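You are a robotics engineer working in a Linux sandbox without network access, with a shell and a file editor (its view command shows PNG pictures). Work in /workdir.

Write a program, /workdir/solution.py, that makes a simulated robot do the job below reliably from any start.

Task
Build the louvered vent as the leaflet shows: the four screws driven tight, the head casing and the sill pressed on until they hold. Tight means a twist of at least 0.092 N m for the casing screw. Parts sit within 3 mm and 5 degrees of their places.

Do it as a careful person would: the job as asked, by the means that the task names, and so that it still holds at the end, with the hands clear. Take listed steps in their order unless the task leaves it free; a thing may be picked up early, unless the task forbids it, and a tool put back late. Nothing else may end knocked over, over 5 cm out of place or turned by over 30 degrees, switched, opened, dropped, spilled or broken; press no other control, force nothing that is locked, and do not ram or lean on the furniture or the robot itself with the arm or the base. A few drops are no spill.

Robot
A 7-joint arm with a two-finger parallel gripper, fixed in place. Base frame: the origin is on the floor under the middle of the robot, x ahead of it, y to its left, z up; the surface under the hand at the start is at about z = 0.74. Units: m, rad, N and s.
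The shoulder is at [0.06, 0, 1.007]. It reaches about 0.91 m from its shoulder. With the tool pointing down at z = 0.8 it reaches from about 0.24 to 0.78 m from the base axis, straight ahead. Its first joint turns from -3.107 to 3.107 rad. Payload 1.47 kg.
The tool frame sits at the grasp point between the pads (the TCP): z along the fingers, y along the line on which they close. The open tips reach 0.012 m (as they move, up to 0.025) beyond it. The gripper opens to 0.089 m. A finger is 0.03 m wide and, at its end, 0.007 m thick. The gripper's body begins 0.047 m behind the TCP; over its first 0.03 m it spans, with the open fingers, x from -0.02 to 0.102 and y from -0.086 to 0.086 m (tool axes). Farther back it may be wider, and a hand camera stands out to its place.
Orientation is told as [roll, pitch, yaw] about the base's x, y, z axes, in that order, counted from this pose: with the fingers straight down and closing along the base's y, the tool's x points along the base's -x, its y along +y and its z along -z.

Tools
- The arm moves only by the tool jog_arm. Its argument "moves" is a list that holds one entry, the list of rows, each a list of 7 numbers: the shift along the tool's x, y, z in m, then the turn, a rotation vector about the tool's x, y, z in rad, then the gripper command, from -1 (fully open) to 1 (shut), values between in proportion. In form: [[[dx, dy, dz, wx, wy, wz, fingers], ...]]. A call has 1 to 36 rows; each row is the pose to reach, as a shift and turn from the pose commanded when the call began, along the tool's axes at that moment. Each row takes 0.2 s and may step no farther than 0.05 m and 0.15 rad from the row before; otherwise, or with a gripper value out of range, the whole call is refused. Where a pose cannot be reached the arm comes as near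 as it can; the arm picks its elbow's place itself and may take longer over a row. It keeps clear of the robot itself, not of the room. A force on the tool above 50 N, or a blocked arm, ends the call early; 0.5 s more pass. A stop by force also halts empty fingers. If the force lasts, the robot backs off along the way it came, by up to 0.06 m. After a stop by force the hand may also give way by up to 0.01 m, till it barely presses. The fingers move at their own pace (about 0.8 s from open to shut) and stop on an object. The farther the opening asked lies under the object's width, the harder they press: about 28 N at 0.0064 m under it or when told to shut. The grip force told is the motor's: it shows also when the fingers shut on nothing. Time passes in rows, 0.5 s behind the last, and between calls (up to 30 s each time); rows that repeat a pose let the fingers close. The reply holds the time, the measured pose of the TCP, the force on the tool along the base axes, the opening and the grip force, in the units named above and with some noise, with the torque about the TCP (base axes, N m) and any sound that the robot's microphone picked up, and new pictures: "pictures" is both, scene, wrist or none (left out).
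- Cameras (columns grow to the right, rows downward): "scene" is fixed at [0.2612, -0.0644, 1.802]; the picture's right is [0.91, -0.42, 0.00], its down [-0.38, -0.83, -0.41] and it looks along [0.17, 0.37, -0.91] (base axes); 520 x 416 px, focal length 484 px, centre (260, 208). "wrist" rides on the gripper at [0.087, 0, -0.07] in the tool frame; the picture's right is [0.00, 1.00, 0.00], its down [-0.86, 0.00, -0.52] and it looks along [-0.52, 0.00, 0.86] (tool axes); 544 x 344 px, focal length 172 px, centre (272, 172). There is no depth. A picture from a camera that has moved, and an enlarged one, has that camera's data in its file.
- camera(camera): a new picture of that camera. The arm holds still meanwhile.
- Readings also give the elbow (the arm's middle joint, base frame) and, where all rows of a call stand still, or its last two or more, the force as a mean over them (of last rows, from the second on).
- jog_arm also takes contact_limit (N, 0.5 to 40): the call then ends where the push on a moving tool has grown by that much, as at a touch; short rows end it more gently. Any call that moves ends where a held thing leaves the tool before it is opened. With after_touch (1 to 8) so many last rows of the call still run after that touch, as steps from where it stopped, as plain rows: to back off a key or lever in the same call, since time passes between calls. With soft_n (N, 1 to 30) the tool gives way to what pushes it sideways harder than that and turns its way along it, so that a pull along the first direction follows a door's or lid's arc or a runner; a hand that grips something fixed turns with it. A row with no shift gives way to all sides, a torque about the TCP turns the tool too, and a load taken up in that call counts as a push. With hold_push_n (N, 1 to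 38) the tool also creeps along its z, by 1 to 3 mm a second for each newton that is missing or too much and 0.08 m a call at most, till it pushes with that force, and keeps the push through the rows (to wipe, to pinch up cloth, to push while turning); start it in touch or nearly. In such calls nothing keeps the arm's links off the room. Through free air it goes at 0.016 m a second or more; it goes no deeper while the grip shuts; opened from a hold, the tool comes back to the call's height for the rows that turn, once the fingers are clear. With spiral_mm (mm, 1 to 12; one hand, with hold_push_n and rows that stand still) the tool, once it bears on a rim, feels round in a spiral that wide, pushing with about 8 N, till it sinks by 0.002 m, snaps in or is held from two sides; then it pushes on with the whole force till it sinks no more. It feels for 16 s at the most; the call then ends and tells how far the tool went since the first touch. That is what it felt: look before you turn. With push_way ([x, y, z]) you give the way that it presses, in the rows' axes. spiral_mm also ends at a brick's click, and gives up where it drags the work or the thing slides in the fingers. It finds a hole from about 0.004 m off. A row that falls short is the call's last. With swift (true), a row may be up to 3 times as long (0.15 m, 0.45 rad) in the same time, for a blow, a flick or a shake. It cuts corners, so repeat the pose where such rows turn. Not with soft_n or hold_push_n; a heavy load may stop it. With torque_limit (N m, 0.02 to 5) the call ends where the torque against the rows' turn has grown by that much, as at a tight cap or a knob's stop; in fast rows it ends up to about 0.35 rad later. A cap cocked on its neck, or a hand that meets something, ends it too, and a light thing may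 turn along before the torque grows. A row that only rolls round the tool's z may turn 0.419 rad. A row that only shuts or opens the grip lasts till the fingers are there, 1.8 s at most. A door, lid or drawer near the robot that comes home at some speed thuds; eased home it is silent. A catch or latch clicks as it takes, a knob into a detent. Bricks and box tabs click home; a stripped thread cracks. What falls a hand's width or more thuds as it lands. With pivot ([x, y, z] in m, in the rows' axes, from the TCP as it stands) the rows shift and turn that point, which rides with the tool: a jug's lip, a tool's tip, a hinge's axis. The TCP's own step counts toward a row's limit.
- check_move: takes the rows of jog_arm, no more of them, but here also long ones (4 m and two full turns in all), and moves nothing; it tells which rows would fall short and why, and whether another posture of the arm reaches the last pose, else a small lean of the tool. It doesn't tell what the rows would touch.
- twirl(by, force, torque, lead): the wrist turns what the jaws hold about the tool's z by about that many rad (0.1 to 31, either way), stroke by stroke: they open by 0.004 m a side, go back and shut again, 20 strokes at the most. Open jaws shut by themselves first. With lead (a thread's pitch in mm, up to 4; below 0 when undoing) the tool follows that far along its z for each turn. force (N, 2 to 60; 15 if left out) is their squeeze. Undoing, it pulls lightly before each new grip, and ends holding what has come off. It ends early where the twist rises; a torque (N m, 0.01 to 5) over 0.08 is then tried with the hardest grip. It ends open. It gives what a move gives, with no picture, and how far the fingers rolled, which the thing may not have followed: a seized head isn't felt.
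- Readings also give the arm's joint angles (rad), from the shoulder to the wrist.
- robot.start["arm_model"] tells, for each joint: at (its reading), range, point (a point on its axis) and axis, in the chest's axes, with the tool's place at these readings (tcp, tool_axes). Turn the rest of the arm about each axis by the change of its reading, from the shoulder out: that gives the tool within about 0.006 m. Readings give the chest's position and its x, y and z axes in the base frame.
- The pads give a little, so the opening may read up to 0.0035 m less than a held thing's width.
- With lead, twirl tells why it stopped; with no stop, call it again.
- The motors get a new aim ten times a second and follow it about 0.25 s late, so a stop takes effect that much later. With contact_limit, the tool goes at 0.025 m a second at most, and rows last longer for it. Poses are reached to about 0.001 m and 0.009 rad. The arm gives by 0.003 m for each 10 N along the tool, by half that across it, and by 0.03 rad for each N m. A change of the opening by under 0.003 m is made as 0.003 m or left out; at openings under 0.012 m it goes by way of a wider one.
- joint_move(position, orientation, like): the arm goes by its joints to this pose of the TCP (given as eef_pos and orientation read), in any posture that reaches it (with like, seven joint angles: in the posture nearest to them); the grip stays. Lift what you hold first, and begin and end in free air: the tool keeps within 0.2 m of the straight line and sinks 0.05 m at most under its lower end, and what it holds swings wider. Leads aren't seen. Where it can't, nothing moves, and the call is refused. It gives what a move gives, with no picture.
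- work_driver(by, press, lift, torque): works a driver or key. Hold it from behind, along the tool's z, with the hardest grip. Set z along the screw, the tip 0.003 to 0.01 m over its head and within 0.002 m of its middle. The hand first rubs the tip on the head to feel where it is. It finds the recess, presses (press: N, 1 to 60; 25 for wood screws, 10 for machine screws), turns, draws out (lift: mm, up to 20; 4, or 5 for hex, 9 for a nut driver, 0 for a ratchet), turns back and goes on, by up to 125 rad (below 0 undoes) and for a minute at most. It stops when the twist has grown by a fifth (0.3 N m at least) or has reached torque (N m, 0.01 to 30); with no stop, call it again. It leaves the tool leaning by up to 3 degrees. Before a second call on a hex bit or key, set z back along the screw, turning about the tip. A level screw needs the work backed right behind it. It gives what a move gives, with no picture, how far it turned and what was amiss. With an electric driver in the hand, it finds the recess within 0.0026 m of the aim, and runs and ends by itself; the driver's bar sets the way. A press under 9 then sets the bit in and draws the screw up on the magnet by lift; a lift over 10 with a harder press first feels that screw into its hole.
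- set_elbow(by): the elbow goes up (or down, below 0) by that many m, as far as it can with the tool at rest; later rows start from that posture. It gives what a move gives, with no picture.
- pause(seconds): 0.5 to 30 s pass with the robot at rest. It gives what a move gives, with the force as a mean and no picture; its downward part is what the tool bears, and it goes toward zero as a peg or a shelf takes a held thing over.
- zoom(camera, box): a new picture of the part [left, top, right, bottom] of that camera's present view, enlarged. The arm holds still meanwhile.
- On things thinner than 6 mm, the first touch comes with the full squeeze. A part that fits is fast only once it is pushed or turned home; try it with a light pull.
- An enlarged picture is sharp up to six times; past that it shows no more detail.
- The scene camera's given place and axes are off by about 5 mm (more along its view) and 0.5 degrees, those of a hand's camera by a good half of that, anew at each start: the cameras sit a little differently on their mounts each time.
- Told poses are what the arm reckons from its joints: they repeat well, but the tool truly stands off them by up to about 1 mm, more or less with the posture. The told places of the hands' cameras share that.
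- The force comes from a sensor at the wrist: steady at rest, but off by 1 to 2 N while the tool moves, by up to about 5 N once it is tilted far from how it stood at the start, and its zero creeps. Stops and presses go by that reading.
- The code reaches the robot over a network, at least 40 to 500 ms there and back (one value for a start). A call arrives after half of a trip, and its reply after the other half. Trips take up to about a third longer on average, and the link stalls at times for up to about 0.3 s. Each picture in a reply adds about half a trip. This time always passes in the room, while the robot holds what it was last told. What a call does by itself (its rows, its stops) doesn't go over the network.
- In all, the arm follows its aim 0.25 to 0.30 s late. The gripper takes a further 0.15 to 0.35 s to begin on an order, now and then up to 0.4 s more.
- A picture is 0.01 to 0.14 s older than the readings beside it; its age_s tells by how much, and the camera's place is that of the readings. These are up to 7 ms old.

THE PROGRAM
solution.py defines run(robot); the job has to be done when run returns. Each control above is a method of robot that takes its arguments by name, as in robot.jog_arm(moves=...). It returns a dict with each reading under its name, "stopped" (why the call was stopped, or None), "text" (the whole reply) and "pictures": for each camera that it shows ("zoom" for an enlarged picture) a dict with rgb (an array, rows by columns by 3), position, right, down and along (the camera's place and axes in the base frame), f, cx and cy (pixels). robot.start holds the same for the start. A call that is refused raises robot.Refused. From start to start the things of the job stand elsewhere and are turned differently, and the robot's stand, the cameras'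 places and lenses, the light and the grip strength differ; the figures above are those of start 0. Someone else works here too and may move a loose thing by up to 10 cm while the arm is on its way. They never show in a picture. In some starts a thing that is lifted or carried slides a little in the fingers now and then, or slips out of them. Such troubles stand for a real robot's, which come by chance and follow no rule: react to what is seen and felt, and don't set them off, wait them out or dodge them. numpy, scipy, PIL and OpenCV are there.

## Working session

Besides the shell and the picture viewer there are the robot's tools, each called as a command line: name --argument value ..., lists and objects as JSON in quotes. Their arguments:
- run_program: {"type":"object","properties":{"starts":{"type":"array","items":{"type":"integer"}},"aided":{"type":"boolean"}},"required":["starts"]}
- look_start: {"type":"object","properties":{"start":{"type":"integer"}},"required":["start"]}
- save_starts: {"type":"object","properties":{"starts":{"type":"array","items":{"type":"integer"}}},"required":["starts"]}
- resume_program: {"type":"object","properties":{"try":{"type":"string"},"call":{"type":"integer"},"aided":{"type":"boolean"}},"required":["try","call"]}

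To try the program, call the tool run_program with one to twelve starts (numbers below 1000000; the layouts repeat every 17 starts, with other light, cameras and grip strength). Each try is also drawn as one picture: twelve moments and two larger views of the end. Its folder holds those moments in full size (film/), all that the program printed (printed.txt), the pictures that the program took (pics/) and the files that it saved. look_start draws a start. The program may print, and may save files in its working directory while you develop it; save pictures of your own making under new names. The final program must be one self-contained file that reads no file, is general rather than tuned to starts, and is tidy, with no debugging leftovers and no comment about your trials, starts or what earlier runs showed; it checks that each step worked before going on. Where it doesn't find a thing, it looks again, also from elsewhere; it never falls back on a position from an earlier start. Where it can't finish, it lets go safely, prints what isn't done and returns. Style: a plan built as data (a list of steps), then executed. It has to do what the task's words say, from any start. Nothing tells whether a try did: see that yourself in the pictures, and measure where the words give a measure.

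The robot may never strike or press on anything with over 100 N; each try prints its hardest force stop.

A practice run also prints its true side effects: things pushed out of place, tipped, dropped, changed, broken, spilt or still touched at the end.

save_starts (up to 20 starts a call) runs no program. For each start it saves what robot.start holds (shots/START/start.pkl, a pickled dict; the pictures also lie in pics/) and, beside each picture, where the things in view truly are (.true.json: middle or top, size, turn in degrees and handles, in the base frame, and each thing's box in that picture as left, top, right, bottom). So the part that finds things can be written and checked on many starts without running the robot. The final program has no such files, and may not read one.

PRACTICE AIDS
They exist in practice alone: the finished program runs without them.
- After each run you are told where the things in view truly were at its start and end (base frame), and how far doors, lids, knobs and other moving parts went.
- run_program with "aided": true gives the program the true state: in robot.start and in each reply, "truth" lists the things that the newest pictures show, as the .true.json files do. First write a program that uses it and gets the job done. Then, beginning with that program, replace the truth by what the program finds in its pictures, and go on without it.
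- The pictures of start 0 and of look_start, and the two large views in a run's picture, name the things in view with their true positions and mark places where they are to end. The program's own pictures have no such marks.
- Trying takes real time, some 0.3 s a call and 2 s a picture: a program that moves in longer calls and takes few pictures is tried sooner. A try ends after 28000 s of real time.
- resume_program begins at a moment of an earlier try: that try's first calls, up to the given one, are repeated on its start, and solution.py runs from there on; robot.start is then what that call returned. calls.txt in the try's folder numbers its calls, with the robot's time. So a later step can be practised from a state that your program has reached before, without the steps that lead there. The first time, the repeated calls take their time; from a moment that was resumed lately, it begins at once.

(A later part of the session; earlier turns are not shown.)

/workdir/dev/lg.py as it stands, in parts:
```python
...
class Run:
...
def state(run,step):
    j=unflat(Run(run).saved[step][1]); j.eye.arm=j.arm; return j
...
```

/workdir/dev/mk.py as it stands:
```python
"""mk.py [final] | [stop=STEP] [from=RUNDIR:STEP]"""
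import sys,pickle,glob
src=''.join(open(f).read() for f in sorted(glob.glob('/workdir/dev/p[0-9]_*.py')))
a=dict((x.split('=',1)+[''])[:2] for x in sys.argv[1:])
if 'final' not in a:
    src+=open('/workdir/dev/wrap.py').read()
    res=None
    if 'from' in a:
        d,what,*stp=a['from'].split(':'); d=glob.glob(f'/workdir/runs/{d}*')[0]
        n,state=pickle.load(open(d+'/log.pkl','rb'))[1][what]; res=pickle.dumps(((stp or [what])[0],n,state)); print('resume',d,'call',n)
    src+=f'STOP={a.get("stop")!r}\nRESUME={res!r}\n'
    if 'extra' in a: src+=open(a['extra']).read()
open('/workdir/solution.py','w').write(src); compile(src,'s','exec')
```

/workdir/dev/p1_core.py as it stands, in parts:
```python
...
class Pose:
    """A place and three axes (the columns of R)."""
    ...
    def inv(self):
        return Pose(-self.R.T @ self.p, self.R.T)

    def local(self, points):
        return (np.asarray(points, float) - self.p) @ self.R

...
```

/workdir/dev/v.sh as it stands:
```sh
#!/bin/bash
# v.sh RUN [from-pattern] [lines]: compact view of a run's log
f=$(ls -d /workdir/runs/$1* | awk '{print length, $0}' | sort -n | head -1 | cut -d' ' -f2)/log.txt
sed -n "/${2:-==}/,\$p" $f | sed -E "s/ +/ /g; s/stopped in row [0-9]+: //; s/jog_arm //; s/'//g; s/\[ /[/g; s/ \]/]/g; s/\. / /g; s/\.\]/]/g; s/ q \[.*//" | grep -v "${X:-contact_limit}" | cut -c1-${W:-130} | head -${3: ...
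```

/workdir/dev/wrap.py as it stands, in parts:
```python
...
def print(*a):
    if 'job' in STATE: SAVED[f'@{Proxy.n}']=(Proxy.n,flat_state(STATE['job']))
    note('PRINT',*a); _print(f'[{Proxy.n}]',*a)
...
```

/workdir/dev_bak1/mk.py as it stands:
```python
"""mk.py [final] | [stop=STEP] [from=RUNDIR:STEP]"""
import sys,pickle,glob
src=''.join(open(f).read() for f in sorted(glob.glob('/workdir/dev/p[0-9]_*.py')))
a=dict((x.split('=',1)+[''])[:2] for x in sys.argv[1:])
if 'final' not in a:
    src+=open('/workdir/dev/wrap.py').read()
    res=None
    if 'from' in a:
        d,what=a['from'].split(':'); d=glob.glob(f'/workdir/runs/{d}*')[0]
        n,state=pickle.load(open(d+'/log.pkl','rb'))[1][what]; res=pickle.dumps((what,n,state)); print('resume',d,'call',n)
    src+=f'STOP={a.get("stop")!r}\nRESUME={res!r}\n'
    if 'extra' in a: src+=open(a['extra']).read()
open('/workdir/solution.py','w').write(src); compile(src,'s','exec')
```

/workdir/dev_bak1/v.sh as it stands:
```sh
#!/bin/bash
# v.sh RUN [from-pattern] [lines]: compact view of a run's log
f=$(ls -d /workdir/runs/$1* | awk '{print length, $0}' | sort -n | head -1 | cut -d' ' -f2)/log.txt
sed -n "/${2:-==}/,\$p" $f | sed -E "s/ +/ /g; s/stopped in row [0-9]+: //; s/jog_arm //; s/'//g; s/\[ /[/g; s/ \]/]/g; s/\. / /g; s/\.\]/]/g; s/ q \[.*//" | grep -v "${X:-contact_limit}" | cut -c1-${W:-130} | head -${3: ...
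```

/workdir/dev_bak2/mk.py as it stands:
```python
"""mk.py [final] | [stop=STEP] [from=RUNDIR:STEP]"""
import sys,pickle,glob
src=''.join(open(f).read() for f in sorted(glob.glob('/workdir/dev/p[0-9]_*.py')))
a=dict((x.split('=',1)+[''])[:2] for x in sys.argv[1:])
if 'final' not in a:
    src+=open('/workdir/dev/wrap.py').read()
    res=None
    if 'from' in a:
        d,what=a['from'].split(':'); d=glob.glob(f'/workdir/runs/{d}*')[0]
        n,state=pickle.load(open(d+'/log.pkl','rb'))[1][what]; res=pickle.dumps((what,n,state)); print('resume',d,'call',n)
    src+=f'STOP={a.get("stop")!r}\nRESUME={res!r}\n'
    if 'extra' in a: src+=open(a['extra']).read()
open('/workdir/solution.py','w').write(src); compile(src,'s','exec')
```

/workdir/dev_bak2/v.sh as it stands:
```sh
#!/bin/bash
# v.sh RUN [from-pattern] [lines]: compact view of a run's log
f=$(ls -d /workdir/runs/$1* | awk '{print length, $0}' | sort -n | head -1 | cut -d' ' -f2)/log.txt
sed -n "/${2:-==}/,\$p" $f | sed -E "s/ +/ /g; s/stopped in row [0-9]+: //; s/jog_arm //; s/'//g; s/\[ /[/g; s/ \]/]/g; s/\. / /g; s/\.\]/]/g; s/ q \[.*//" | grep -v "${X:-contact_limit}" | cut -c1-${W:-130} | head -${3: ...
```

```bash
cd /workdir/dev && python3 mk.py
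```

```text
(no output)
```

run_program --starts '[15,14,12,2,10,11,16]' --aided true

```text
start 15: the program ran to its end; ended at 1226 s after 715 calls; force stops 1, the hardest at 50 N; side effects: none; picture: runs/056_start15/film.png
truly, at the start (base frame, m): louver slat middle [0.328, 0.2, 0.774], turned 0.0 degrees; louver slat middle [0.356, 0.2, 0.774], turned 0.0 degrees; louver slat middle [0.384, 0.2, 0.774], turned 0.0 degrees; louver slat middle [0.412, 0.2, 0.774], turned 0.0 degrees; louver slat middle [0.44, 0.2, 0.774], turned 0.0 degrees; louver slat middle [0.468, 0.2, 0.774], turned 0.0 degrees; louver slat middle [0.496, 0.2, 0.774], turned 0.0 degrees; louver slat middle [0.524, 0.2, 0.774], turned 0.0 degrees; louver slat middle [0.552, 0.2, 0.774], turned 0.0 degrees; side casing middle [0.289, -0.032, 0.746], turned -87.0 degrees; side casing middle [0.379, -0.128, 0.746], turned -95.0 degrees; head casing middle [0.363, -0.357, 0.755], turned -79.0 degrees; dark sill middle [0.38, -0.43, 0.753], turned -90.0 degrees; casing screw middle [0.267, -0.505, 0.743], turned 129.0 degrees; casing screw middle [0.289, -0.561, 0.743], turned -105.0 degrees; casing screw middle [0.463, -0.465, 0.743], turned -110.0 degrees
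truly, at the end (base frame, m): louver slat middle [0.505, 0.013, 0.767], turned 90.0 degrees; louver slat middle [0.505, -0.211, 0.767], turned 90.0 degrees; louver slat middle [0.505, -0.183, 0.767], turned 90.0 degrees; louver slat middle [0.505, -0.155, 0.767], turned 90.0 degrees; louver slat middle [0.505, -0.127, 0.767], turned -90.0 degrees; louver slat middle [0.504, -0.099, 0.767], turned -90.0 degrees; louver slat middle [0.505, -0.071, 0.767], turned -90.0 degrees; louver slat middle [0.504, -0.043, 0.767], turned -90.0 degrees; louver slat middle [0.505, -0.015, 0.767], turned -90.0 degrees; side casing middle [0.579, -0.099, 0.796], turned 90.0 degrees; side casing middle [0.431, -0.099, 0.796], turned -90.0 degrees; head casing middle [0.505, -0.265, 0.805], turned -90.0 degrees; dark sill middle [0.505, 0.056, 0.804], turned -90.0 degrees; casing screw middle [0.579, 0.005, 0.793], turned 167.0 degrees; casing screw middle [0.579, -0.205, 0.793], turned -126.0 degrees; casing screw middle [0.431, 0.005, 0.793], turned -16.0 degrees
truly, parts that move: way bar (green end pushed in: it drives in; red: o slides from -5 (shut) to 5 (open) mm: 5 at the start, 5 to 5 on the way, 5 at the end; electric cross screwdriver shaft turns from 0 (shut) to 360 (open) degrees: 0.3 at the start, -7569 to 0.3 on the way, -7569 at the end
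[286] near side casing: the side casing does not come to lie where it can be taken
[715] The vent is built.

start 14: the program ran to its end; ended at 1439 s after 885 calls; force stops 0; side effects: vent drivers power is still touched; picture: runs/056_start14/film.png
truly, at the start (base frame, m): louver slat middle [0.232, 0.515, 0.774], turned 45.0 degrees; louver slat middle [0.252, 0.535, 0.774], turned 45.0 degrees; louver slat middle [0.272, 0.554, 0.774], turned 45.0 degrees; louver slat middle [0.291, 0.574, 0.774], turned 45.0 degrees; louver slat middle [0.311, 0.594, 0.774], turned 45.0 degrees; louver slat middle [0.331, 0.614, 0.774], turned 45.0 degrees; louver slat middle [0.351, 0.633, 0.774], turned 45.0 degrees; louver slat middle [0.371, 0.653, 0.774], turned 45.0 degrees; louver slat middle [0.39, 0.673, 0.774], turned 45.0 degrees; side casing middle [0.426, 0.254, 0.746], turned -41.0 degrees; side casing middle [0.458, 0.363, 0.746], turned -41.0 degrees; head casing middle [0.659, 0.18, 0.755], turned 154.0 degrees; dark sill middle [0.765, 0.113, 0.753], turned -43.0 degrees; casing screw middle [0.867, -0.005, 0.743], turned -97.0 degrees; casing screw middle [0.661, 0.007, 0.743], turned -91.0 degrees; casing screw middle [0.724, -0.026, 0.743], turned 28.0 degrees
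truly, at the end (base frame, m): louver slat middle [0.49, 0.508, 0.767], turned -45.0 degrees; louver slat middle [0.648, 0.35, 0.767], turned -45.0 degrees; louver slat middle [0.628, 0.369, 0.767], turned -45.0 degrees; louver slat middle [0.609, 0.389, 0.767], turned -45.0 degrees; louver slat middle [0.588, 0.408, 0.767], turned -45.0 degrees; louver slat middle [0.569, 0.428, 0.767], turned -45.0 degrees; louver slat middle [0.55, 0.449, 0.767], turned -45.0 degrees; louver slat middle [0.529, 0.468, 0.767], turned -45.0 degrees; louver slat middle [0.51, 0.488, 0.767], turned -45.0 degrees; side casing middle [0.517, 0.376, 0.796], turned -45.0 degrees; side casing middle [0.621, 0.481, 0.796], turned -45.0 degrees; head casing middle [0.659, 0.18, 0.755], turned 154.0 degrees; dark sill middle [0.765, 0.113, 0.753], turned -43.0 degrees; casing screw middle [0.591, 0.302, 0.803], turned 31.0 degrees; casing screw middle [0.696, 0.406, 0.803], turned -162.0 degrees; electric cross screwdriver middle [0.549, 0.552, 0.998], turned -104.0 degrees
[363] stand screw 2: the fingers missed the screw
[524] drive screw 1: the screw is not tight
[547] drive screw 1: the screw is not tight
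[602] drive screw 1: the screw is not tight
[661] drive screw 1: the screw is not tight
[719] drive screw 1: the screw is not tight
[775] drive screw 1: the screw is not tight
[828] drive screw 1: the screw is not tight
[884] drive screw 1: the screw is not tight
[885] Not done: drive screw 1 and the steps after it

start 12: the program ran to its end; ended at 1251 s after 644 calls; force stops 0; side effects: none; picture: runs/056_start12/film.png
truly, at the start (base frame, m): louver slat middle [0.161, 0.373, 0.774], turned 45.0 degrees; louver slat middle [0.181, 0.393, 0.774], turned 45.0 degrees; louver slat middle [0.201, 0.413, 0.774], turned 45.0 degrees; louver slat middle [0.221, 0.433, 0.774], turned 45.0 degrees; louver slat middle [0.241, 0.452, 0.774], turned 45.0 degrees; louver slat middle [0.26, 0.472, 0.774], turned 45.0 degrees; louver slat middle [0.28, 0.492, 0.774], turned 45.0 degrees; louver slat middle [0.3, 0.512, 0.774], turned 45.0 degrees; louver slat middle [0.32, 0.532, 0.774], turned 45.0 degrees; side casing middle [0.302, 0.157, 0.746], turned -45.0 degrees; side casing middle [0.439, 0.146, 0.746], turned -42.0 degrees; head casing middle [0.587, -0.011, 0.755], turned -49.0 degrees; dark sill middle [0.643, -0.035, 0.753], turned -45.0 degrees; casing screw middle [0.412, 0.024, 0.743], turned -146.0 degrees; electric cross screwdriver middle [0.7, 0.144, 0.899], turned -37.0 degrees; cross screwdriver middle [0.768, 0.095, 0.841], turned -37.0 degrees
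truly, at the end (base frame, m): louver slat middle [0.42, 0.366, 0.767], turned 135.0 degrees; louver slat middle [0.577, 0.207, 0.767], turned 135.0 degrees; louver slat middle [0.558, 0.227, 0.767], turned -45.0 degrees; louver slat middle [0.538, 0.247, 0.767], turned -45.0 degrees; louver slat middle [0.518, 0.267, 0.767], turned -45.0 degrees; louver slat middle [0.498, 0.286, 0.767], turned -45.0 degrees; louver slat middle [0.479, 0.306, 0.767], turned -45.0 degrees; louver slat middle [0.46, 0.327, 0.767], turned -45.0 degrees; louver slat middle [0.44, 0.346, 0.767], turned -45.0 degrees; side casing middle [0.446, 0.234, 0.796], turned -45.0 degrees; side casing middle [0.551, 0.338, 0.796], turned 135.0 degrees; head casing middle [0.615, 0.169, 0.806], turned -45.0 degrees; dark sill middle [0.389, 0.397, 0.804], turned -45.0 degrees; casing screw middle [0.372, 0.309, 0.793], turned -8.0 degrees; casing screw middle [0.52, 0.16, 0.793], turned -76.0 degrees; electric cross screwdriver middle [0.698, 0.144, 0.899], turned -45.0 degrees
truly, parts that move: way bar (green end pushed in: it drives in; red: o slides from -5 (shut) to 5 (open) mm: 5 at the start, 5 to 5 on the way, 5 at the end; electric cross screwdriver shaft turns from 0 (shut) to 360 (open) degrees: -0 at the start, -7649 to -0 on the way, -7648.8 at the end
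[594] set the head casing on: the head casing is no longer where it was
[602] set the head casing on: the head casing is no longer where it was
[636] press the head casing: there is no room for the hand
[637] press the head casing: there is no room for the hand
[638] press the head casing: there is no room for the hand
[639] press the head casing: there is no room for the hand
[640] press the head casing: there is no room for the hand
[641] press the head casing: there is no room for the hand
[642] press the head casing: there is no room for the hand
[643] press the head casing: there is no room for the hand
[644] Not done: press the head casing and the steps after it

start 2: the program ran to its end; ended at 1117 s after 707 calls; force stops 0; side effects: none; picture: runs/056_start2/film.png
truly, at the start (base frame, m): louver slat middle [0.197, 0.479, 0.774], turned 45.0 degrees; louver slat middle [0.216, 0.499, 0.774], turned 45.0 degrees; louver slat middle [0.236, 0.519, 0.774], turned 45.0 degrees; louver slat middle [0.256, 0.539, 0.774], turned 45.0 degrees; louver slat middle [0.276, 0.559, 0.774], turned 45.0 degrees; louver slat middle [0.296, 0.578, 0.774], turned 45.0 degrees; louver slat middle [0.315, 0.598, 0.774], turned 45.0 degrees; louver slat middle [0.335, 0.618, 0.774], turned 45.0 degrees; louver slat middle [0.355, 0.638, 0.774], turned 45.0 degrees; side casing middle [0.376, 0.235, 0.746], turned -45.0 degrees; side casing middle [0.365, 0.328, 0.746], turned -50.0 degrees; head casing middle [0.704, 0.172, 0.755], turned -45.0 degrees; dark sill middle [0.744, 0.078, 0.753], turned -50.0 degrees; casing screw middle [0.625, 0.033, 0.743], turned 158.0 degrees; casing screw middle [0.878, 0.094, 0.743], turned 100.0 degrees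; vent frame middle [0.534, 0.392, 0.769], turned -45.0 degrees
truly, at the end (base frame, m): louver slat middle [0.455, 0.472, 0.767], turned -45.0 degrees; louver slat middle [0.613, 0.314, 0.767], turned -45.0 degrees; louver slat middle [0.593, 0.333, 0.767], turned -45.0 degrees; louver slat middle [0.574, 0.353, 0.767], turned -45.0 degrees; louver slat middle [0.554, 0.373, 0.767], turned -45.0 degrees; louver slat middle [0.535, 0.393, 0.767], turned -45.0 degrees; louver slat middle [0.514, 0.413, 0.767], turned -45.0 degrees; louver slat middle [0.495, 0.433, 0.767], turned -45.0 degrees; louver slat middle [0.474, 0.452, 0.767], turned -45.0 degrees; side casing middle [0.586, 0.445, 0.796], turned -45.0 degrees; side casing middle [0.482, 0.341, 0.796], turned 135.0 degrees; head casing middle [0.651, 0.276, 0.805], turned -45.0 degrees; dark sill middle [0.424, 0.503, 0.804], turned -45.0 degrees; casing screw middle [0.512, 0.519, 0.793], turned -125.0 degrees; casing screw middle [0.661, 0.371, 0.793], turned -142.0 degrees; casing screw middle [0.556, 0.266, 0.793], turned -57.0 degrees
truly, parts that move: way bar (green end pushed in: it drives in; red: o slides from -5 (shut) to 5 (open) mm: 5 at the start, 5 to 5 on the way, 5 at the end
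[310] stand screw 1: the screw is no longer where it was
[707] The vent is built.

start 10: the program ran to its end; ended at 1710 s after 1097 calls; force stops 0; side effects: vent sill is still touched; picture: runs/056_start10/film.png
truly, at the start (base frame, m): louver slat middle [0.126, 0.479, 0.774], turned 45.0 degrees; louver slat middle [0.146, 0.499, 0.774], turned 45.0 degrees; louver slat middle [0.166, 0.519, 0.774], turned 45.0 degrees; louver slat middle [0.185, 0.539, 0.774], turned 45.0 degrees; louver slat middle [0.205, 0.559, 0.774], turned 45.0 degrees; louver slat middle [0.225, 0.578, 0.774], turned 45.0 degrees; louver slat middle [0.245, 0.598, 0.774], turned 45.0 degrees; louver slat middle [0.265, 0.618, 0.774], turned 45.0 degrees; louver slat middle [0.284, 0.638, 0.774], turned 45.0 degrees; side casing middle [0.333, 0.217, 0.746], turned -48.0 degrees; side casing middle [0.36, 0.293, 0.746], turned -39.0 degrees; head casing middle [0.551, 0.13, 0.755], turned -66.0 degrees; dark sill middle [0.629, 0.05, 0.753], turned -49.0 degrees; vent frame middle [0.463, 0.392, 0.769], turned -45.0 degrees
truly, at the end (base frame, m): louver slat middle [0.383, 0.47, 0.767], turned -45.0 degrees; louver slat middle [0.542, 0.313, 0.767], turned -45.0 degrees; louver slat middle [0.523, 0.332, 0.767], turned -45.0 degrees; louver slat middle [0.503, 0.352, 0.767], turned -45.0 degrees; louver slat middle [0.483, 0.372, 0.767], turned -45.0 degrees; louver slat middle [0.463, 0.392, 0.767], turned -45.0 degrees; louver slat middle [0.443, 0.411, 0.767], turned -45.0 degrees; louver slat middle [0.424, 0.432, 0.767], turned -45.0 degrees; louver slat middle [0.404, 0.451, 0.767], turned -45.0 degrees; side casing middle [0.411,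 0.339, 0.796], turned -45.0 degrees; side casing middle [0.516, 0.444, 0.796], turned 135.0 degrees; head casing middle [0.551, 0.13, 0.755], turned -66.0 degrees; dark sill middle [0.35, 0.505, 0.871], turned 135.0 degrees; casing screw middle [0.441, 0.518, 0.793], turned 68.0 degrees; casing screw middle [0.485, 0.265, 0.793], turned 14.0 degrees; casing screw middle [0.59, 0.37, 0.793], turned -109.0 degrees
truly, parts that move: way bar (green end pushed in: it drives in; red: o slides from -5 (shut) to 5 (open) mm: 5 at the start, 5 to 5 on the way, 5 at the end; electric cross screwdriver shaft turns from 0 (shut) to 360 (open) degrees: -15.8 at the start, -7508.5 to -15.8 on the way, -7508.5 at the end
[483] drive screw 1: the fingers missed the driver
[496] drive screw 1: the fingers missed the driver
[509] drive screw 1: the fingers missed the driver
[670] set the sill on: the sill does not go onto its pegs
[736] set the sill on: the sill does not go onto its pegs
[796] set the sill on: the sill does not go onto its pegs
[859] set the sill on: the sill does not go onto its pegs
[918] set the sill on: the sill does not go onto its pegs
[977] set the sill on: the sill does not go onto its pegs
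[1036] set the sill on: the sill does not go onto its pegs
[1096] set the sill on: the sill does not go onto its pegs
[1097] Not done: set the sill on and the steps after it

start 11: the program ran to its end; ended at 1065 s after 657 calls; force stops 0; side effects: none; picture: runs/056_start11/film.png
truly, at the start (base frame, m): louver slat middle [0.161, 0.373, 0.774], turned 45.0 degrees; louver slat middle [0.181, 0.393, 0.774], turned 45.0 degrees; louver slat middle [0.201, 0.413, 0.774], turned 45.0 degrees; louver slat middle [0.221, 0.433, 0.774], turned 45.0 degrees; louver slat middle [0.24, 0.453, 0.774], turned 45.0 degrees; louver slat middle [0.26, 0.472, 0.774], turned 45.0 degrees; louver slat middle [0.28, 0.492, 0.774], turned 45.0 degrees; louver slat middle [0.3, 0.512, 0.774], turned 45.0 degrees; louver slat middle [0.32, 0.532, 0.774], turned 45.0 degrees; side casing middle [0.321, 0.152, 0.746], turned -50.0 degrees; side casing middle [0.369, 0.213, 0.746], turned -45.0 degrees; head casing middle [0.598, 0.023, 0.755], turned -43.0 degrees; dark sill middle [0.669, -0.022, 0.753], turned -31.0 degrees; vent frame middle [0.499, 0.286, 0.769], turned -45.0 degrees
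truly, at the end (base frame, m): louver slat middle [0.42, 0.366, 0.767], turned 135.0 degrees; louver slat middle [0.578, 0.208, 0.767], turned -45.0 degrees; louver slat middle [0.558, 0.227, 0.767], turned -45.0 degrees; louver slat middle [0.539, 0.247, 0.767], turned -45.0 degrees; louver slat middle [0.519, 0.267, 0.767], turned -45.0 degrees; louver slat middle [0.499, 0.287, 0.767], turned -45.0 degrees; louver slat middle [0.48, 0.307, 0.767], turned -45.0 degrees; louver slat middle [0.459, 0.326, 0.767], turned -45.0 degrees; louver slat middle [0.44, 0.347, 0.767], turned -45.0 degrees; side casing middle [0.447, 0.234, 0.796], turned 135.0 degrees; side casing middle [0.551, 0.339, 0.796], turned 135.0 degrees; head casing middle [0.616, 0.17, 0.805], turned -45.0 degrees; dark sill middle [0.389, 0.397, 0.804], turned -45.0 degrees; casing screw middle [0.477, 0.413, 0.793], turned -52.0 degrees; casing screw middle [0.521, 0.16, 0.793], turned -37.0 degrees; casing screw middle [0.626, 0.265, 0.793], turned -79.0 degrees
truly, parts that move: way bar (green end pushed in: it drives in; red: o slides from -5 (shut) to 5 (open) mm: 5 at the start, 5 to 5 on the way, 5 at the end; electric cross screwdriver shaft turns from 0 (shut) to 360 (open) degrees: 0.5 at the start, -7559.7 to 0.5 on the way, -7559.6 at the end
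[247] far side casing: the fingers missed the side casing
[314] stand screw 1: the screw is no longer where it was
[322] stand screw 1: the screw is no longer where it was
[330] stand screw 1: the screw is no longer where it was
[338] stand screw 1: the screw is no longer where it was
[657] The vent is built.

start 16: the program ran to its end; ended at 1160 s after 649 calls; force stops 0; side effects: none; picture: runs/056_start16/film.png
truly, at the start (base frame, m): louver slat middle [0.161, 0.515, 0.774], turned 45.0 degrees; louver slat middle [0.181, 0.535, 0.774], turned 45.0 degrees; louver slat middle [0.201, 0.554, 0.774], turned 45.0 degrees; louver slat middle [0.221, 0.574, 0.774], turned 45.0 degrees; louver slat middle [0.24, 0.594, 0.774], turned 45.0 degrees; louver slat middle [0.26, 0.614, 0.774], turned 45.0 degrees; louver slat middle [0.28, 0.634, 0.774], turned 45.0 degrees; louver slat middle [0.3, 0.653, 0.774], turned 45.0 degrees; louver slat middle [0.32, 0.673, 0.774], turned 45.0 degrees; side casing middle [0.312, 0.304, 0.746], turned -49.0 degrees; side casing middle [0.354, 0.383, 0.746], turned -45.0 degrees; head casing middle [0.582, 0.163, 0.755], turned -44.0 degrees; dark sill middle [0.643, 0.089, 0.753], turned -56.0 degrees; casing screw middle [0.473, 0.14, 0.743], turned -105.0 degrees; vent frame middle [0.499, 0.428, 0.769], turned -45.0 degrees; electric cross screwdriver middle [0.805, 0.285, 0.899], turned -73.0 degrees
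truly, at the end (base frame, m): louver slat middle [0.419, 0.508, 0.767], turned -45.0 degrees; louver slat middle [0.578, 0.349, 0.767], turned -45.0 degrees; louver slat middle [0.558, 0.369, 0.767], turned -45.0 degrees; louver slat middle [0.538, 0.389, 0.767], turned -45.0 degrees; louver slat middle [0.518, 0.408, 0.767], turned -45.0 degrees; louver slat middle [0.499, 0.429, 0.767], turned -45.0 degrees; louver slat middle [0.479, 0.448, 0.767], turned -45.0 degrees; louver slat middle [0.459, 0.468, 0.767], turned -45.0 degrees; louver slat middle [0.439, 0.488, 0.767], turned -45.0 degrees; side casing middle [0.446, 0.376, 0.796], turned 135.0 degrees; side casing middle [0.551, 0.481, 0.796], turned -45.0 degrees; head casing middle [0.616, 0.312, 0.805], turned -45.0 degrees; dark sill middle [0.388, 0.539, 0.804], turned -45.0 degrees; casing screw middle [0.521, 0.302, 0.793], turned -53.0 degrees; casing screw middle [0.625, 0.406, 0.793], turned -102.0 degrees; casing screw middle [0.372, 0.45, 0.793], turned -14.0 degrees
truly, parts that move: way bar (green end pushed in: it drives in; red: o slides from -5 (shut) to 5 (open) mm: 5 at the start, 5 to 5 on the way, 5 at the end; electric cross screwdriver shaft turns from 0 (shut) to 360 (open) degrees: 0.2 at the start, -7485.2 to 0.2 on the way, -7485.2 at the end
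[471] drive screw 1: the fingers missed the driver
[649] The vent is built.
```

```bash
cd /workdir/dev && grep -n -E "FOLLOW|force" ../runs/056_start15/log.txt | cut -c1-400 | head -5; X="search\|UNWIND" W=190 ./v.sh 056_start15 "== near side casing" 32
```

```text
160:[274]     jog_arm {'hold_push_n': 4} stop: stopped in row 3: the force on the tool passed its limit at 50 N (the readings are from after the stop); the commanded pose is now the measured one [] F [-1.0, -0.3, 1.4] M [-0.05, -0.05, 0.01] gap 0.0 z 0.7772
415:[680]    FOLLOW fell short q [ -6.   6.  19. 227.  -2.  81.  15.] want [ 13.   5.   0. 225.  -0.  84.  13.] off (np.float64(0.012270696801730522), np.float64(0.0)) t: 1168.6 | eef_pos: [0.5047, 0.0568, 0.8688] | orientation: [0.002, 0.0, 3.137] | force: [-0.4, -0.9, -0.6] | moment: [0.13, -0.06, 0.01] | finger_gap: 0.0 | finger_force: 21.6 | joint angles: [-0.065, 0.065, 0.19
433:[712]    FOLLOW fell short q [-77.  26.  26. 202.  -9.  87. -46.] want [-52.  23.   0. 200.  -0.  90. -51.] off (np.float64(0.01510926867852977), np.float64(0.0053851640334035)) t: 1221.7 | eef_pos: [0.5022, -0.2546, 0.869] | orientation: [0.0, 0.0, 3.135] | force: [-0.3, -0.1, -0.7] | moment: [0.02, -0.03, 0.01] | finger_gap: 0.0 | finger_force: 22.8 | joint angles: [-0.768, 0.257, 0.258,
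[256] == near side casing t 489.1
[259] fit side casing share 0.83 at [30.1 -126.9 0] d [-0.4 0 0] [0 0 -1.8]
[259] fit side casing share 0.83 at [30.1 -126.9 0] d [0.4 -0 0] [0 0 -1.8]
[260] DRAG [19.9 -1.6 0] 0.6414242258062122
[263] {contact_limit: 2} stop: touch [] F [-0.1, 0.2, 0.2] M [-0.04, -0.03, 0.01] gap 0.0 z 0.7771
[263] feel short 4.0 tcp [30.7 -126 37]
[264] {hold_push_n: 4} stop: [] F [0.1, 2.0, 5.7] M [-0.04, -0.08, 0.03] gap 0.0 z 0.7771
[268] fit side casing share 0.83 at [42 -124.2 0] d [-1 1.6 0] [0 0 -1.7]
[268] fit side casing share 0.83 at [42 -124.2 0] d [1 -1.6 0] [0 0 -1.7]
[269] DRAG [59.8 -4.7 0] 0.6763782984476086
[273] {contact_limit: 2} stop: touch [] F [-0.2, 0.2, 0.3] M [0.02, 0.0, 0.01] gap 0.0 z 0.7772
[273] feel short 4.1 tcp [41.8 -123.7 37.1]
[274] {hold_push_n: 4} stop: the force on the tool passed its limit at 50 N (the readings are from after the stop); the commanded pose is now the measured one [] F [-1.0, -0.3, 1.4] M [-0.05
[279] fit side casing share 0.12 at [83.8 -125.3 0] d [-6.1 2.1 0] [0 0 -1.3]
[279] fit side casing share 0.12 at [83.8 -125.3 0] d [6.1 -2.1 0] [0 0 -1.3]
[280] fit side casing share 0.87 at [43.1 -122.5 0] d [1.7 -0.5 0] [0 0 -1.3]
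[280] fit side casing share 0.87 at [43.1 -122.5 0] d [-1.7 0.5 0] [0 0 -1.3]
[281] DRAG [-1.4 -20 0] 0.5938045595802968
[284] {contact_limit: 2} stop: touch [] F [0.0, 0.3, 0.5] M [-0.01, -0.02, 0.01] gap 0.0 z 0.7771
[284] feel short 4.0 tcp [42.8 -121.9 37]
[285] {hold_push_n: 4} stop: [] F [1.3, 0.0, 4.8] M [-0.01, -0.09, 0.03] gap 0.0 z 0.777
[286] PRINT near side casing: the side casing does not come to lie where it can be taken
[290] fit side casing share 0.88 at [43 -134.8 0] d [1.6 1.4 0] [0 0 -1.3]
[290] fit side casing share 0.88 at [43 -134.8 0] d [-1.6 -1.4 0] [0 0 -1.3]
[294] fit side casing share 1.00 at [42.6 -133.6 0] d [-0.5 1.2 0] [0 0 0.1]
[296] feel short -0.0 tcp [67.5 -135.3 25]
[297] shut side casing True 32.0 tool z [-0 0 -100]
[298] TRUTH shut side casing d(tool) [0.1 0.1 -0.2] tilt 0 exp 0 dyaw 0 gap 32.0
[301] TRUTH refit side casing d(tool) [0.4 0.1 -0.2] tilt 0 exp 0 dyaw 0 gap 32.0
[303] {contact_limit: 4} stop: touch [] F [0.4, -0.8, -0.3] M [-0.2, -0.06, -0.01] gap 0.032 z 0.8152
[303] feel short 2.1 tcp [25.1 -73.2 75.1]
[305] == check the near side casing t 585.5
```

```bash
cd /workdir/dev && grep -E "^\[(263|273|284)\] +feel" ../runs/056_start15/log.txt; sed -n '269,276p' ../runs/056_start15/calls.txt; cat > t50.py <<'E'
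exec(open('/workdir/dev/off.py').read())
r=Run('056_start15')
for n in r.views:
    if 257<n<292:
        v=r.views[n]; j=state('056_start15','near side casing') if n==258 else j; t=Pose(*v['told'])@j.eye.mount.inv(); print(n,j.frame.local(t.p)*1000,j.frame.R.T@t.x,j.frame.R.T@t.z)
E
python3 t50.py; python3 lg.py 2 056_start15 268 269 278 281
```

```text
[263]    feel short 4.0 tcp [  30.7 -126.    37. ] q [ 0.1 -0.  -0.5  2.7 -0.   0.4 -1.9]
[273]    feel short 4.1 tcp [  41.8 -123.7   37.1] q [ 0.1  0.  -0.5  2.7  0.   0.5 -1.9]
[284]    feel short 4.0 tcp [  42.8 -121.9   37. ] q [ 0.1  0.  -0.5  2.7  0.   0.5 -1.9]
269 515.9 s zoom
270 520.5 s jog_arm
271 525.4 s jog_arm
272 526.8 s jog_arm
273 530.3 s jog_arm
274 531.5 s jog_arm
275 532.5 s jog_arm
276 537.5 s jog_arm
258 [  27.8 -135.1  297.5] [0.4 0.9 0.2] [ 0.1  0.2 -1. ]
259 [  27.8 -134.9  297.6] [0.4 0.9 0.2] [ 0.1  0.2 -1. ]
260 [  27.8 -134.9  297.5] [0.4 0.9 0.2] [ 0.1  0.2 -1. ]
267 [  45.2 -136.   297. ] [0.4 0.9 0.2] [ 0.1  0.2 -1. ]
268 [  45.2 -135.9  297. ] [0.4 0.9 0.2] [ 0.1  0.2 -1. ]
269 [  45.2 -135.9  296.9] [0.4 0.9 0.2] [ 0.1  0.2 -1. ]
278 [  96.9 -135.6  297. ] [0.5 0.8 0.3] [ 0.1  0.2 -1. ]
279 [  96.9 -135.6  297. ] [0.5 0.8 0.3] [ 0.1  0.2 -1. ]
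280 [  96.9 -135.6  297.1] [0.5 0.8 0.3] [ 0.1  0.2 -1. ]
281 [  96.9 -135.6  297.1] [0.5 0.8 0.3] [ 0.1  0.2 -1. ]
289 [  42.3 -141.9  356.9] [0.4 0.9 0.2] [ 0.1  0.2 -1. ]
290 [  42.3 -141.9  356.9] [0.4 0.9 0.2] [ 0.1  0.2 -1. ]
291 [  42.3 -141.9  356.8] [0.4 0.9 0.2] [ 0.1  0.2 -1. ]
```

View /workdir/pics/a.png

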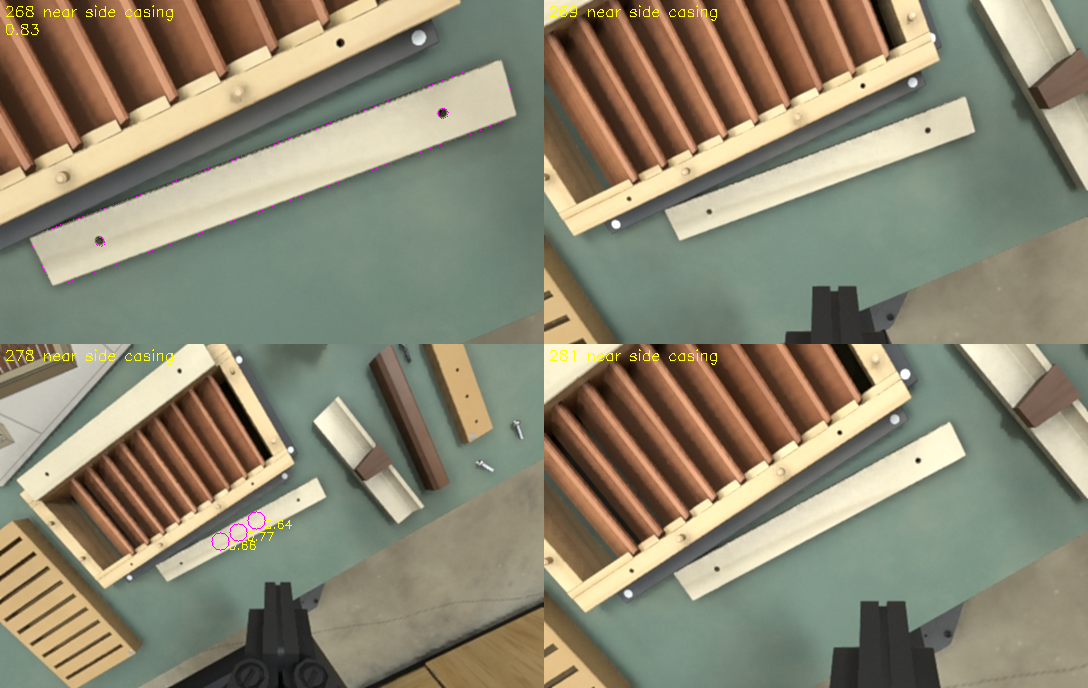

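```bash
cd /workdir/dev && X="UNWIND" W=170 ./v.sh 056_start14 "== drive screw 1" 30; grep -A7 "== stand screw 1" ../runs/056_start14/log.txt | tail -0; grep "screw head" ../runs/056_start14/log.txt | cut -c1-120
```

```text
[503] == drive screw 1 t 796.2
[505] search not orange [(0.31, 300, 124)]
[506] fit driver share 0.99 at [300.1 125 7.2] d [1.3 0.3 0.2] [0.1 -0.3 -0.3]
[506] search not blue [(0.42, 375, 89)]
[510] fit driver share 0.78 at [300.8 125 6.6] d [0.3 -0.6 -0.6] [-0.5 -1.2 -0.8]
[511] feel short -0.3 tcp [300.6 124.2 202.3]
[512] shut driver True 43.5 tool z [39 66 -64]
[518] {contact_limit: 3} stop: touch [] F [-0.8, 0.7, -1.0] M [0.01, -0.07, 0.0] gap 0.0432 z 0.9995
[518] feel short 5.5 tcp [-59.6 73.6 259.5]
[520] BIT 0.4186614 [5.4 0.6 0] [0.9 0.5 196.5]
[523] feel short 0.5 tcp [-104.8 73.7 264]
[523] drive [0 0 0] 0.004450385142696233
[524] PRINT drive screw 1: the screw is not tight
[529] {contact_limit: 3} stop: touch [] F [-1.3, 0.5, -1.7] M [0.01, -0.01, 0.02] gap 0.0432 z 0.9992
[529] feel short 3.6 tcp [-55.1 74.4 259.2]
[531] BIT 0.2922444 [-1.2 -0.2 0] [0.9 0.5 196.2]
[534] feel short 0.0 tcp [-104.7 73 263.2]
[534] drive [0 0 0] 0.004001331256237642
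[537] feel short 0.4 tcp [-102.8 75.6 263.6]
[537] drive [0 0 0] 0.004398018319218178
[540] feel short 0.5 tcp [-106.2 75.5 263.7]
[540] drive [0 0 0] 0.004500896581040768
[543] feel short 0.3 tcp [-106 71.7 263.5]
[543] drive [-0 0 0] 0.0042996605572238325
[546] feel short -0.1 tcp [-103.1 72.4 263.1]
[546] drive [-0 -0 0] 0.0039015073588083075
[547] PRINT drive screw 1: the screw is not tight
[552] {contact_limit: 3} stop: touch [] F [-1.1, 0.3, -0.9] M [0.08, -0.07, 0.06] gap 0.0423 z 0.9996
[552] feel short 4.4 tcp [-49.9 73.9 259.6]
[554] BIT 0.27900627 [-3.8 0.8 -0] [0.9 0.5 196.6]
[348]    fit screw head share 1.00 at [-104.4   74.2   63. ] d [0.5 0.2 0. ] [0. 0. 0.]
[413]    fit screw head share 1.00 at [105.6  73.   63. ] d [-0.  -0.7  0. ] [0. 0. 0.]
[457]    fit screw head share 1.00 at [-105.3  -73.8   63. ] d [0.1 0.4 0. ] [0. 0. 0.]
[503]    fit screw head share 1.00 at [105.2 -74.8  63. ] d [-0.6 -0.3  0. ] [0. 0. 0.]
```

```bash
cd /workdir/dev && X="UNWIND" W=170 ./v.sh 056_start10 "== drive screw 1" 14;  X="UNWIND" W=170 ./v.sh 056_start16 "== drive screw 1" 16; X="UNWIND" W=170 ./v.sh 056_start10 "== set the sill" 26
```

```text
[469] == drive screw 1 t 841.9
[471] search not orange [(0.32, 310, 104)]
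[472] fit driver share 0.98 at [309.9 105.2 7.3] d [0.7 0.8 0.3] [0.1 -0.2 5.2]
[472] search not blue [(0.43, 387, 77)]
[479] fit driver share 0.95 at [309.8 105.6 9.3] d [0.3 0.3 2] [0.4 -2 1.7]
[480] feel short 0.4 tcp [310 105.4 203.2]
[482] shut driver False 69.7 tool z [9 50 -86]
[483] PRINT drive screw 1: the fingers missed the driver
[487] search not orange [(0.35, 309, 105)]
[488] fit driver share 0.98 at [309.5 104.8 7.2] d [0.4 -0.1 0.2] [0.1 -0.1 6.9]
[488] search not blue [(0.43, 387, 77)]
[492] fit driver share 0.99 at [309.9 105 8.7] d [0.3 -0.4 1.5] [0.2 -1.6 1.6]
[493] feel short -0.4 tcp [309.8 104.5 201.8]
[495] shut driver False 69.7 tool z [7 50 -87]
[448] == drive screw 1 t 825.8
[450] search not orange [(0.23, 337, 96)]
[451] fit driver share 0.01 at [336.7 96.3 7] d [0.3 0.5 0] [0.6 0.1 -0.7]
[453] search not orange [(0.22, 337, 92)]
[454] fit driver share 0.01 at [334.7 93.3 7] d [1.8 1.6 0] [0.4 0.4 -5.8]
[456] search not orange [(0.21, 339, 101)]
[457] fit driver share 0.01 at [338.6 100.5 7] d [-0.7 1 -0] [-0.1 0 13.9]
[459] search not orange [(0.23, 338, 94)]
[460] fit driver share 0.02 at [340.8 94.6 7] d [-0.4 -2.9 -0] [-1 0.1 -9.3]
[462] search not orange [(0.28, 318, 113)]
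[463] fit driver share 0.72 at [318 112.2 7.1] d [-0.9 -0.8 0.1] [-0.3 0.5 -3.5]
[463] search not blue [(0.46, 391, 76)]
[467] fit driver share 0.74 at [317.3 113.5 8] d [0.8 1.2 0.9] [0.1 -1.6 -1.1]
[468] feel short -0.4 tcp [319.3 113.8 202.1]
[470] shut driver False 70.7 tool z [40 50 -76]
[471] PRINT drive screw 1: the fingers missed the driver
[594] == set the sill on t 1086.6
[596] search dark [(0.56, 357, -127), (0.46, 355, -159)]
[598] search dark [(0.58, 357, -127), (0.48, 357, -161), (0.44, 360, -95)]
[599] fit sill share 0.74 at [358.6 -127.4 0] d [-0.3 -1.2 0] [0 0 -0.9]
[599] fit sill share 0.74 at [358.6 -127.4 0] d [0.3 1.2 0] [0 0 -0.9]
[603] fit sill share 0.97 at [358 -126.7 0] d [0.6 0.6 0] [0 0 -0]
[605] feel short 0.4 tcp [355.3 -177.4 34.9]
[606] shut sill True 22.8 tool z [0 0 -100]
[607] TRUTH shut sill d(tool) [0.9 -0.8 -0.6] tilt 0 exp 0 dyaw -1 gap 22.8
[611] TRUTH refit sill d(tool) [0.1 -0.1 -1.1] tilt 0 exp 0 dyaw -0 gap 22.8
[613] {contact_limit: 4} stop: touch [] F [0.9, -0.2, -0.8] M [0.02, 0.05, 0.03] gap 0.0228 z 0.8306
[613] feel short 7.5 tcp [-155.5 50.8 90.4]
[620] {contact_limit: 3} stop: touch [] F [0.7, 0.1, 0.7] M [0.01, 0.11, 0.03] gap 0.0228 z 0.8329
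[620] feel short 3.8 tcp [-155.6 44.1 92.7]
[623] {contact_limit: 4} stop: touch [] F [0.5, -0.3, 0.5] M [0.01, 0.11, 0.02] gap 0.0228 z 0.8288
[623] feel short 5.9 tcp [-155.4 50.9 88.6]
[629] {contact_limit: 4} stop: touch [] F [0.6, 2.9, -1.4] M [0.13, 0.04, -0.14] gap 0.0228 z 0.831
[629] feel short 8.1 tcp [-155 51 90.8]
[637] {contact_limit: 4} stop: touch [] F [0.2, -0.1, 0.6] M [0.05, 0.08, 0.02] gap 0.0231 z 0.8332
[637] feel short 10.3 tcp [-157.9 51.4 93]
[643] {contact_limit: 4} stop: touch [] F [-0.1, -0.1, 0.6] M [-0.01, 0.05, 0.04] gap 0.0228 z 0.8331
[643] feel short 10.2 tcp [-156.4 52.4 92.9]
[649] {contact_limit: 4} stop: touch [] F [2.8, 2.3, -2.2] M [0.21, -0.06, 0.03] gap 0.0228 z 0.83
[649] feel short 7.1 tcp [-155.2 50.6 89.8]
[658] {contact_limit: 4} stop: touch [] F [0.4, 0.2, 0.0] M [0.05, 0.06, 0.03] gap 0.0228 z 0.8379
[658] feel short 15.0 tcp [-153.2 51.7 97.7]
```

```bash
cd /workdir/dev && X="UNWIND\|contact_limit\|search" W=120 ./v.sh 053_start5 "== set the sill" 26; for d in ../runs/0[3-5]*; do grep -A14 "== set the sill" $d/log.txt 2>/dev/null | grep -E "feel" | sed -n 2p | sed "s|^|$(basename $d) |" | cut -c1-90; done; grep "shut driver" ../runs/056*/log.txt | cut -c9-100; python3 lg.py 3 056_start14 519 520 530 531 056_start16 450 451 462 463 467
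```

```text
[552] == set the sill on t 863.2
[557] fit sill share 0.73 at [354.1 -75.2 0] d [0.4 -1.2 0] [0 0 -1]
[557] fit sill share 0.73 at [354.1 -75.2 0] d [-0.4 1.2 0] [0 0 -1]
[561] fit sill share 0.98 at [353.9 -75.6 0] d [-0.4 0.1 0] [0 0 0]
[563] feel short -0.6 tcp [353.6 -65.5 34]
[564] shut sill True 23.1 tool z [1 0 -100]
[565] TRUTH shut sill d(tool) [0.5 0.1 -0.3] tilt 0 exp 1 dyaw 0 gap 23.1
[568] TRUTH refit sill d(tool) [0.9 0.1 -0.2] tilt 1 exp 0 dyaw 0 gap 23.1
[570] feel short 10.3 tcp [-155.9 10.7 92.3]
[576] feel short 4.0 tcp [-155.9 16.7 92]
[579] feel short 10.0 tcp [-155.9 10.7 92]
[585] feel short 14.7 tcp [-154.4 10.7 96.7]
[590] FOLLOW fell short
[593] feel short 9.4 tcp [-156.9 9.7 91.4]
[599] feel short 9.8 tcp [-156.2 11.6 91.8]
[605] feel short 8.6 tcp [-155.9 8.9 90.6]
[611] feel short 14.9 tcp [-153.2 10.5 96.9]
[617] feel short 9.7 tcp [-159.6 10.5 91.7]
[622] PRINT set the sill on: the sill does not go onto its pegs
[625] TRUTH refit sill d(tool) [0.9 -0.2 0.1] tilt 0 exp 0 dyaw 0 gap 22.9
[627] feel short 9.6 tcp [-156.3 10.6 91.6]
[633] feel short 3.8 tcp [-155.8 17.2 91.8]
[636] feel short 10.0 tcp [-156.2 10.9 91.8]
[642] feel short 14.7 tcp [-154.3 10.2 96.5]
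[649] feel short 9.7 tcp [-157.1 10.2 91.5]
[655] feel short 9.7 tcp [-156.4 11.7 91.5]
031_start0 [541]    feel short 11.8 tcp [-156.2    9.5   94.4] q [ 0.9  0.8  0.3  1.3 -0.3
032_start0 [528]    feel short 10.0 tcp [-156.     8.8   92.7] q [ 1.   0.8  0.1  1.3 -0.1
033_start3 [549]    feel short 8.5 tcp [-155.7    9.8   91.5] q [ 0.7  0.5  0.2  1.8 -0.1 
039_start6 [568]    feel short 9.3 tcp [-156.1   10.4   91.7] q [ 1.   0.6  0.1  1.6 -0.1 
053_start5 [570]    feel short 10.3 tcp [-155.9   10.7   92.3] q [ 0.7  0.5  0.3  1.7 -0.2
053_start8 [519]    feel short 10.2 tcp [-156.7   10.    92. ] q [ 0.4  0.7  0.1  1.4 -0.1
053_start9 [596]    feel short 9.1 tcp [-155.9   10.5   91.6] q [-0.   0.3  0.   2.1 -0.  
055_start4 [604]    feel short 8.4 tcp [-155.4    9.7   91.6] q [ 0.8  0.4  0.2  2.  -0.1 
056_start10 [613]    feel short 7.5 tcp [-155.5   50.8   90.4] q [ 0.7  0.7  0.5  1.5 -0.4
056_start11 [586]    feel short 11.2 tcp [-156.3   10.5   93.3] q [ 0.8  0.4  0.1  2.  -0.
056_start12 [576]    feel short 3.7 tcp [-155.7    9.3   86.3] q [ 0.6  0.4  0.3  2.  -0.1
056_start15 [637]    feel short 9.6 tcp [-155.8    9.6   92.4] q [-0.1  0.2  0.2  2.3 -0.1
056_start16 [607]    feel short 8.5 tcp [-155.5    9.6   91. ] q [ 0.8  0.7  0.2  1.4 -0.2
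056_start2 [590]    feel short 10.0 tcp [-155.6   58.6   95.8] q [ 1.   0.7 -0.1  1.6  0. 
056_start10/log.txt:[482]    shut driver False 69.7 tool z [  9.  50. -86.]
056_start10/log.txt:[495]    shut driver False 69.7 tool z [  7.  50. -87.]
056_start10/log.txt:[508]    shut driver False 70.0 tool z [  7.  49. -87.]
056_start10/log.txt:[520]    shut driver True 43.2 tool z [  9.  50. -86.]
056_start10/log.txt:[521]    TRUTH shut driver d(tool) [-19.3   0.3 -37.4] tilt 1 exp 0 dyaw
056_start11/log.txt:[494]    shut driver True 42.0 tool z [ 62.  16. -77.]
056_start11/log.txt:[495]    TRUTH shut driver d(tool) [-28.7  -0.7 -30.6] tilt 0 exp 0 dyaw
056_start12/log.txt:[472]    shut driver True 42.1 tool z [ 64.  10. -77.]
056_start12/log.txt:[473]    TRUTH shut driver d(tool) [-23.8  -2.1 -33.5] tilt 1 exp 0 dyaw
056_start14/log.txt:[512]    shut driver True 43.5 tool z [ 39.  66. -64.]
056_start15/log.txt:[546]    shut driver True 42.0 tool z [-38.  52. -76.]
056_start15/log.txt:[547]    TRUTH shut driver d(tool) [-28.   -2.4 -31.3] tilt 1 exp 0 dyaw
056_start16/log.txt:[470]    shut driver False 70.7 tool z [ 40.  50. -76.]
056_start16/log.txt:[505]    shut driver True 44.1 tool z [ 37.  53. -76.]
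056_start16/log.txt:[506]    TRUTH shut driver d(tool) [-27.1  -1.2 -31.1] tilt 1 exp 0 dyaw
056_start2/log.txt:[491]    shut driver True 45.6 tool z [ 75.  44. -50.]
056_start2/log.txt:[492]    TRUTH shut driver d(tool) [-36.6  -1.  -19.8] tilt 1 exp 0 dyaw Traceback (most recent call last):
  File "/workdir/dev/lg.py", line 39, in <module>
    else: ims.append(r.pic(int(a)))
                     ~~~~~^^^^^^^^
  File "/workdir/dev/lg.py", line 17, in pic
    v=s.view(n); im=v.rgb.copy()
  File "/workdir/dev/lg.py", line 12, in view
    e=s.views[n]; f=s.file[n]; P=json.load(open(f[:-3]+'json')); P['rgb']=np.array(Image.open(f).convert('RGB'))
      ~~~~~~~^^^
KeyError: 519
```

```bash
cd /workdir/dev && X="UNWIND\|contact_limit\|search" W=120 ./v.sh 053_start5 "^.655. " 22 | grep -v TRUTH; python3 lg.py 3 056_start14 520 531 554 056_start16 450 451 462 463 467
```

```text
[655] feel short 9.7 tcp [-156.4 11.7 91.5]
[661] feel short 8.1 tcp [-155.8 8.4 89.9]
[666] == press the sill t 982.6
[670] feel short 4.5 tcp [-156.7 0.3 102.5]
[671] {hold_push_n: 24} stop: [heard: snap] F [-4.5, -7.9, 22.7] M [-0.22, 0.28, 0.05] gap 0.0 z 0.8414
[671] press 0.0005093056548708128 24
[672] FOLLOW fell short
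[672] == set the head casing on t 990.4
[678] fit head casing share 0.76 at [243.5 -113 0] d [-1.1 0.9 0] [0 0 -1.4]
[678] fit head casing share 0.30 at [244.2 -115.3 0] d [-1.3 -1.5 0] [0 0 -1.4]
[682] fit head casing share 0.93 at [243.4 -113.2 0] d [0.2 -0.1 0] [0 0 -0]
[684] feel short 0.5 tcp [243.5 -104.6 26.6]
[685] shut head casing True 41.1 tool z [-0 0 -100]
[691] feel short 8.8 tcp [165 9.2 83.4]
[698] feel short 4.0 tcp [164.6 2.1 84.6]
[701] feel short 8.5 tcp [165 8.8 83.1]
[706] == press the head casing t 1029.9
[710] feel short 4.7 tcp [155.4 -0.3 105.7]
[711] {hold_push_n: 24} stop: [heard: snap] F [-9.5, -4.4, 23.0] M [-0.1, 0.41, 0.02] gap 0.0 z 0.8446
[711] press 0.0007046291433329662 24
```

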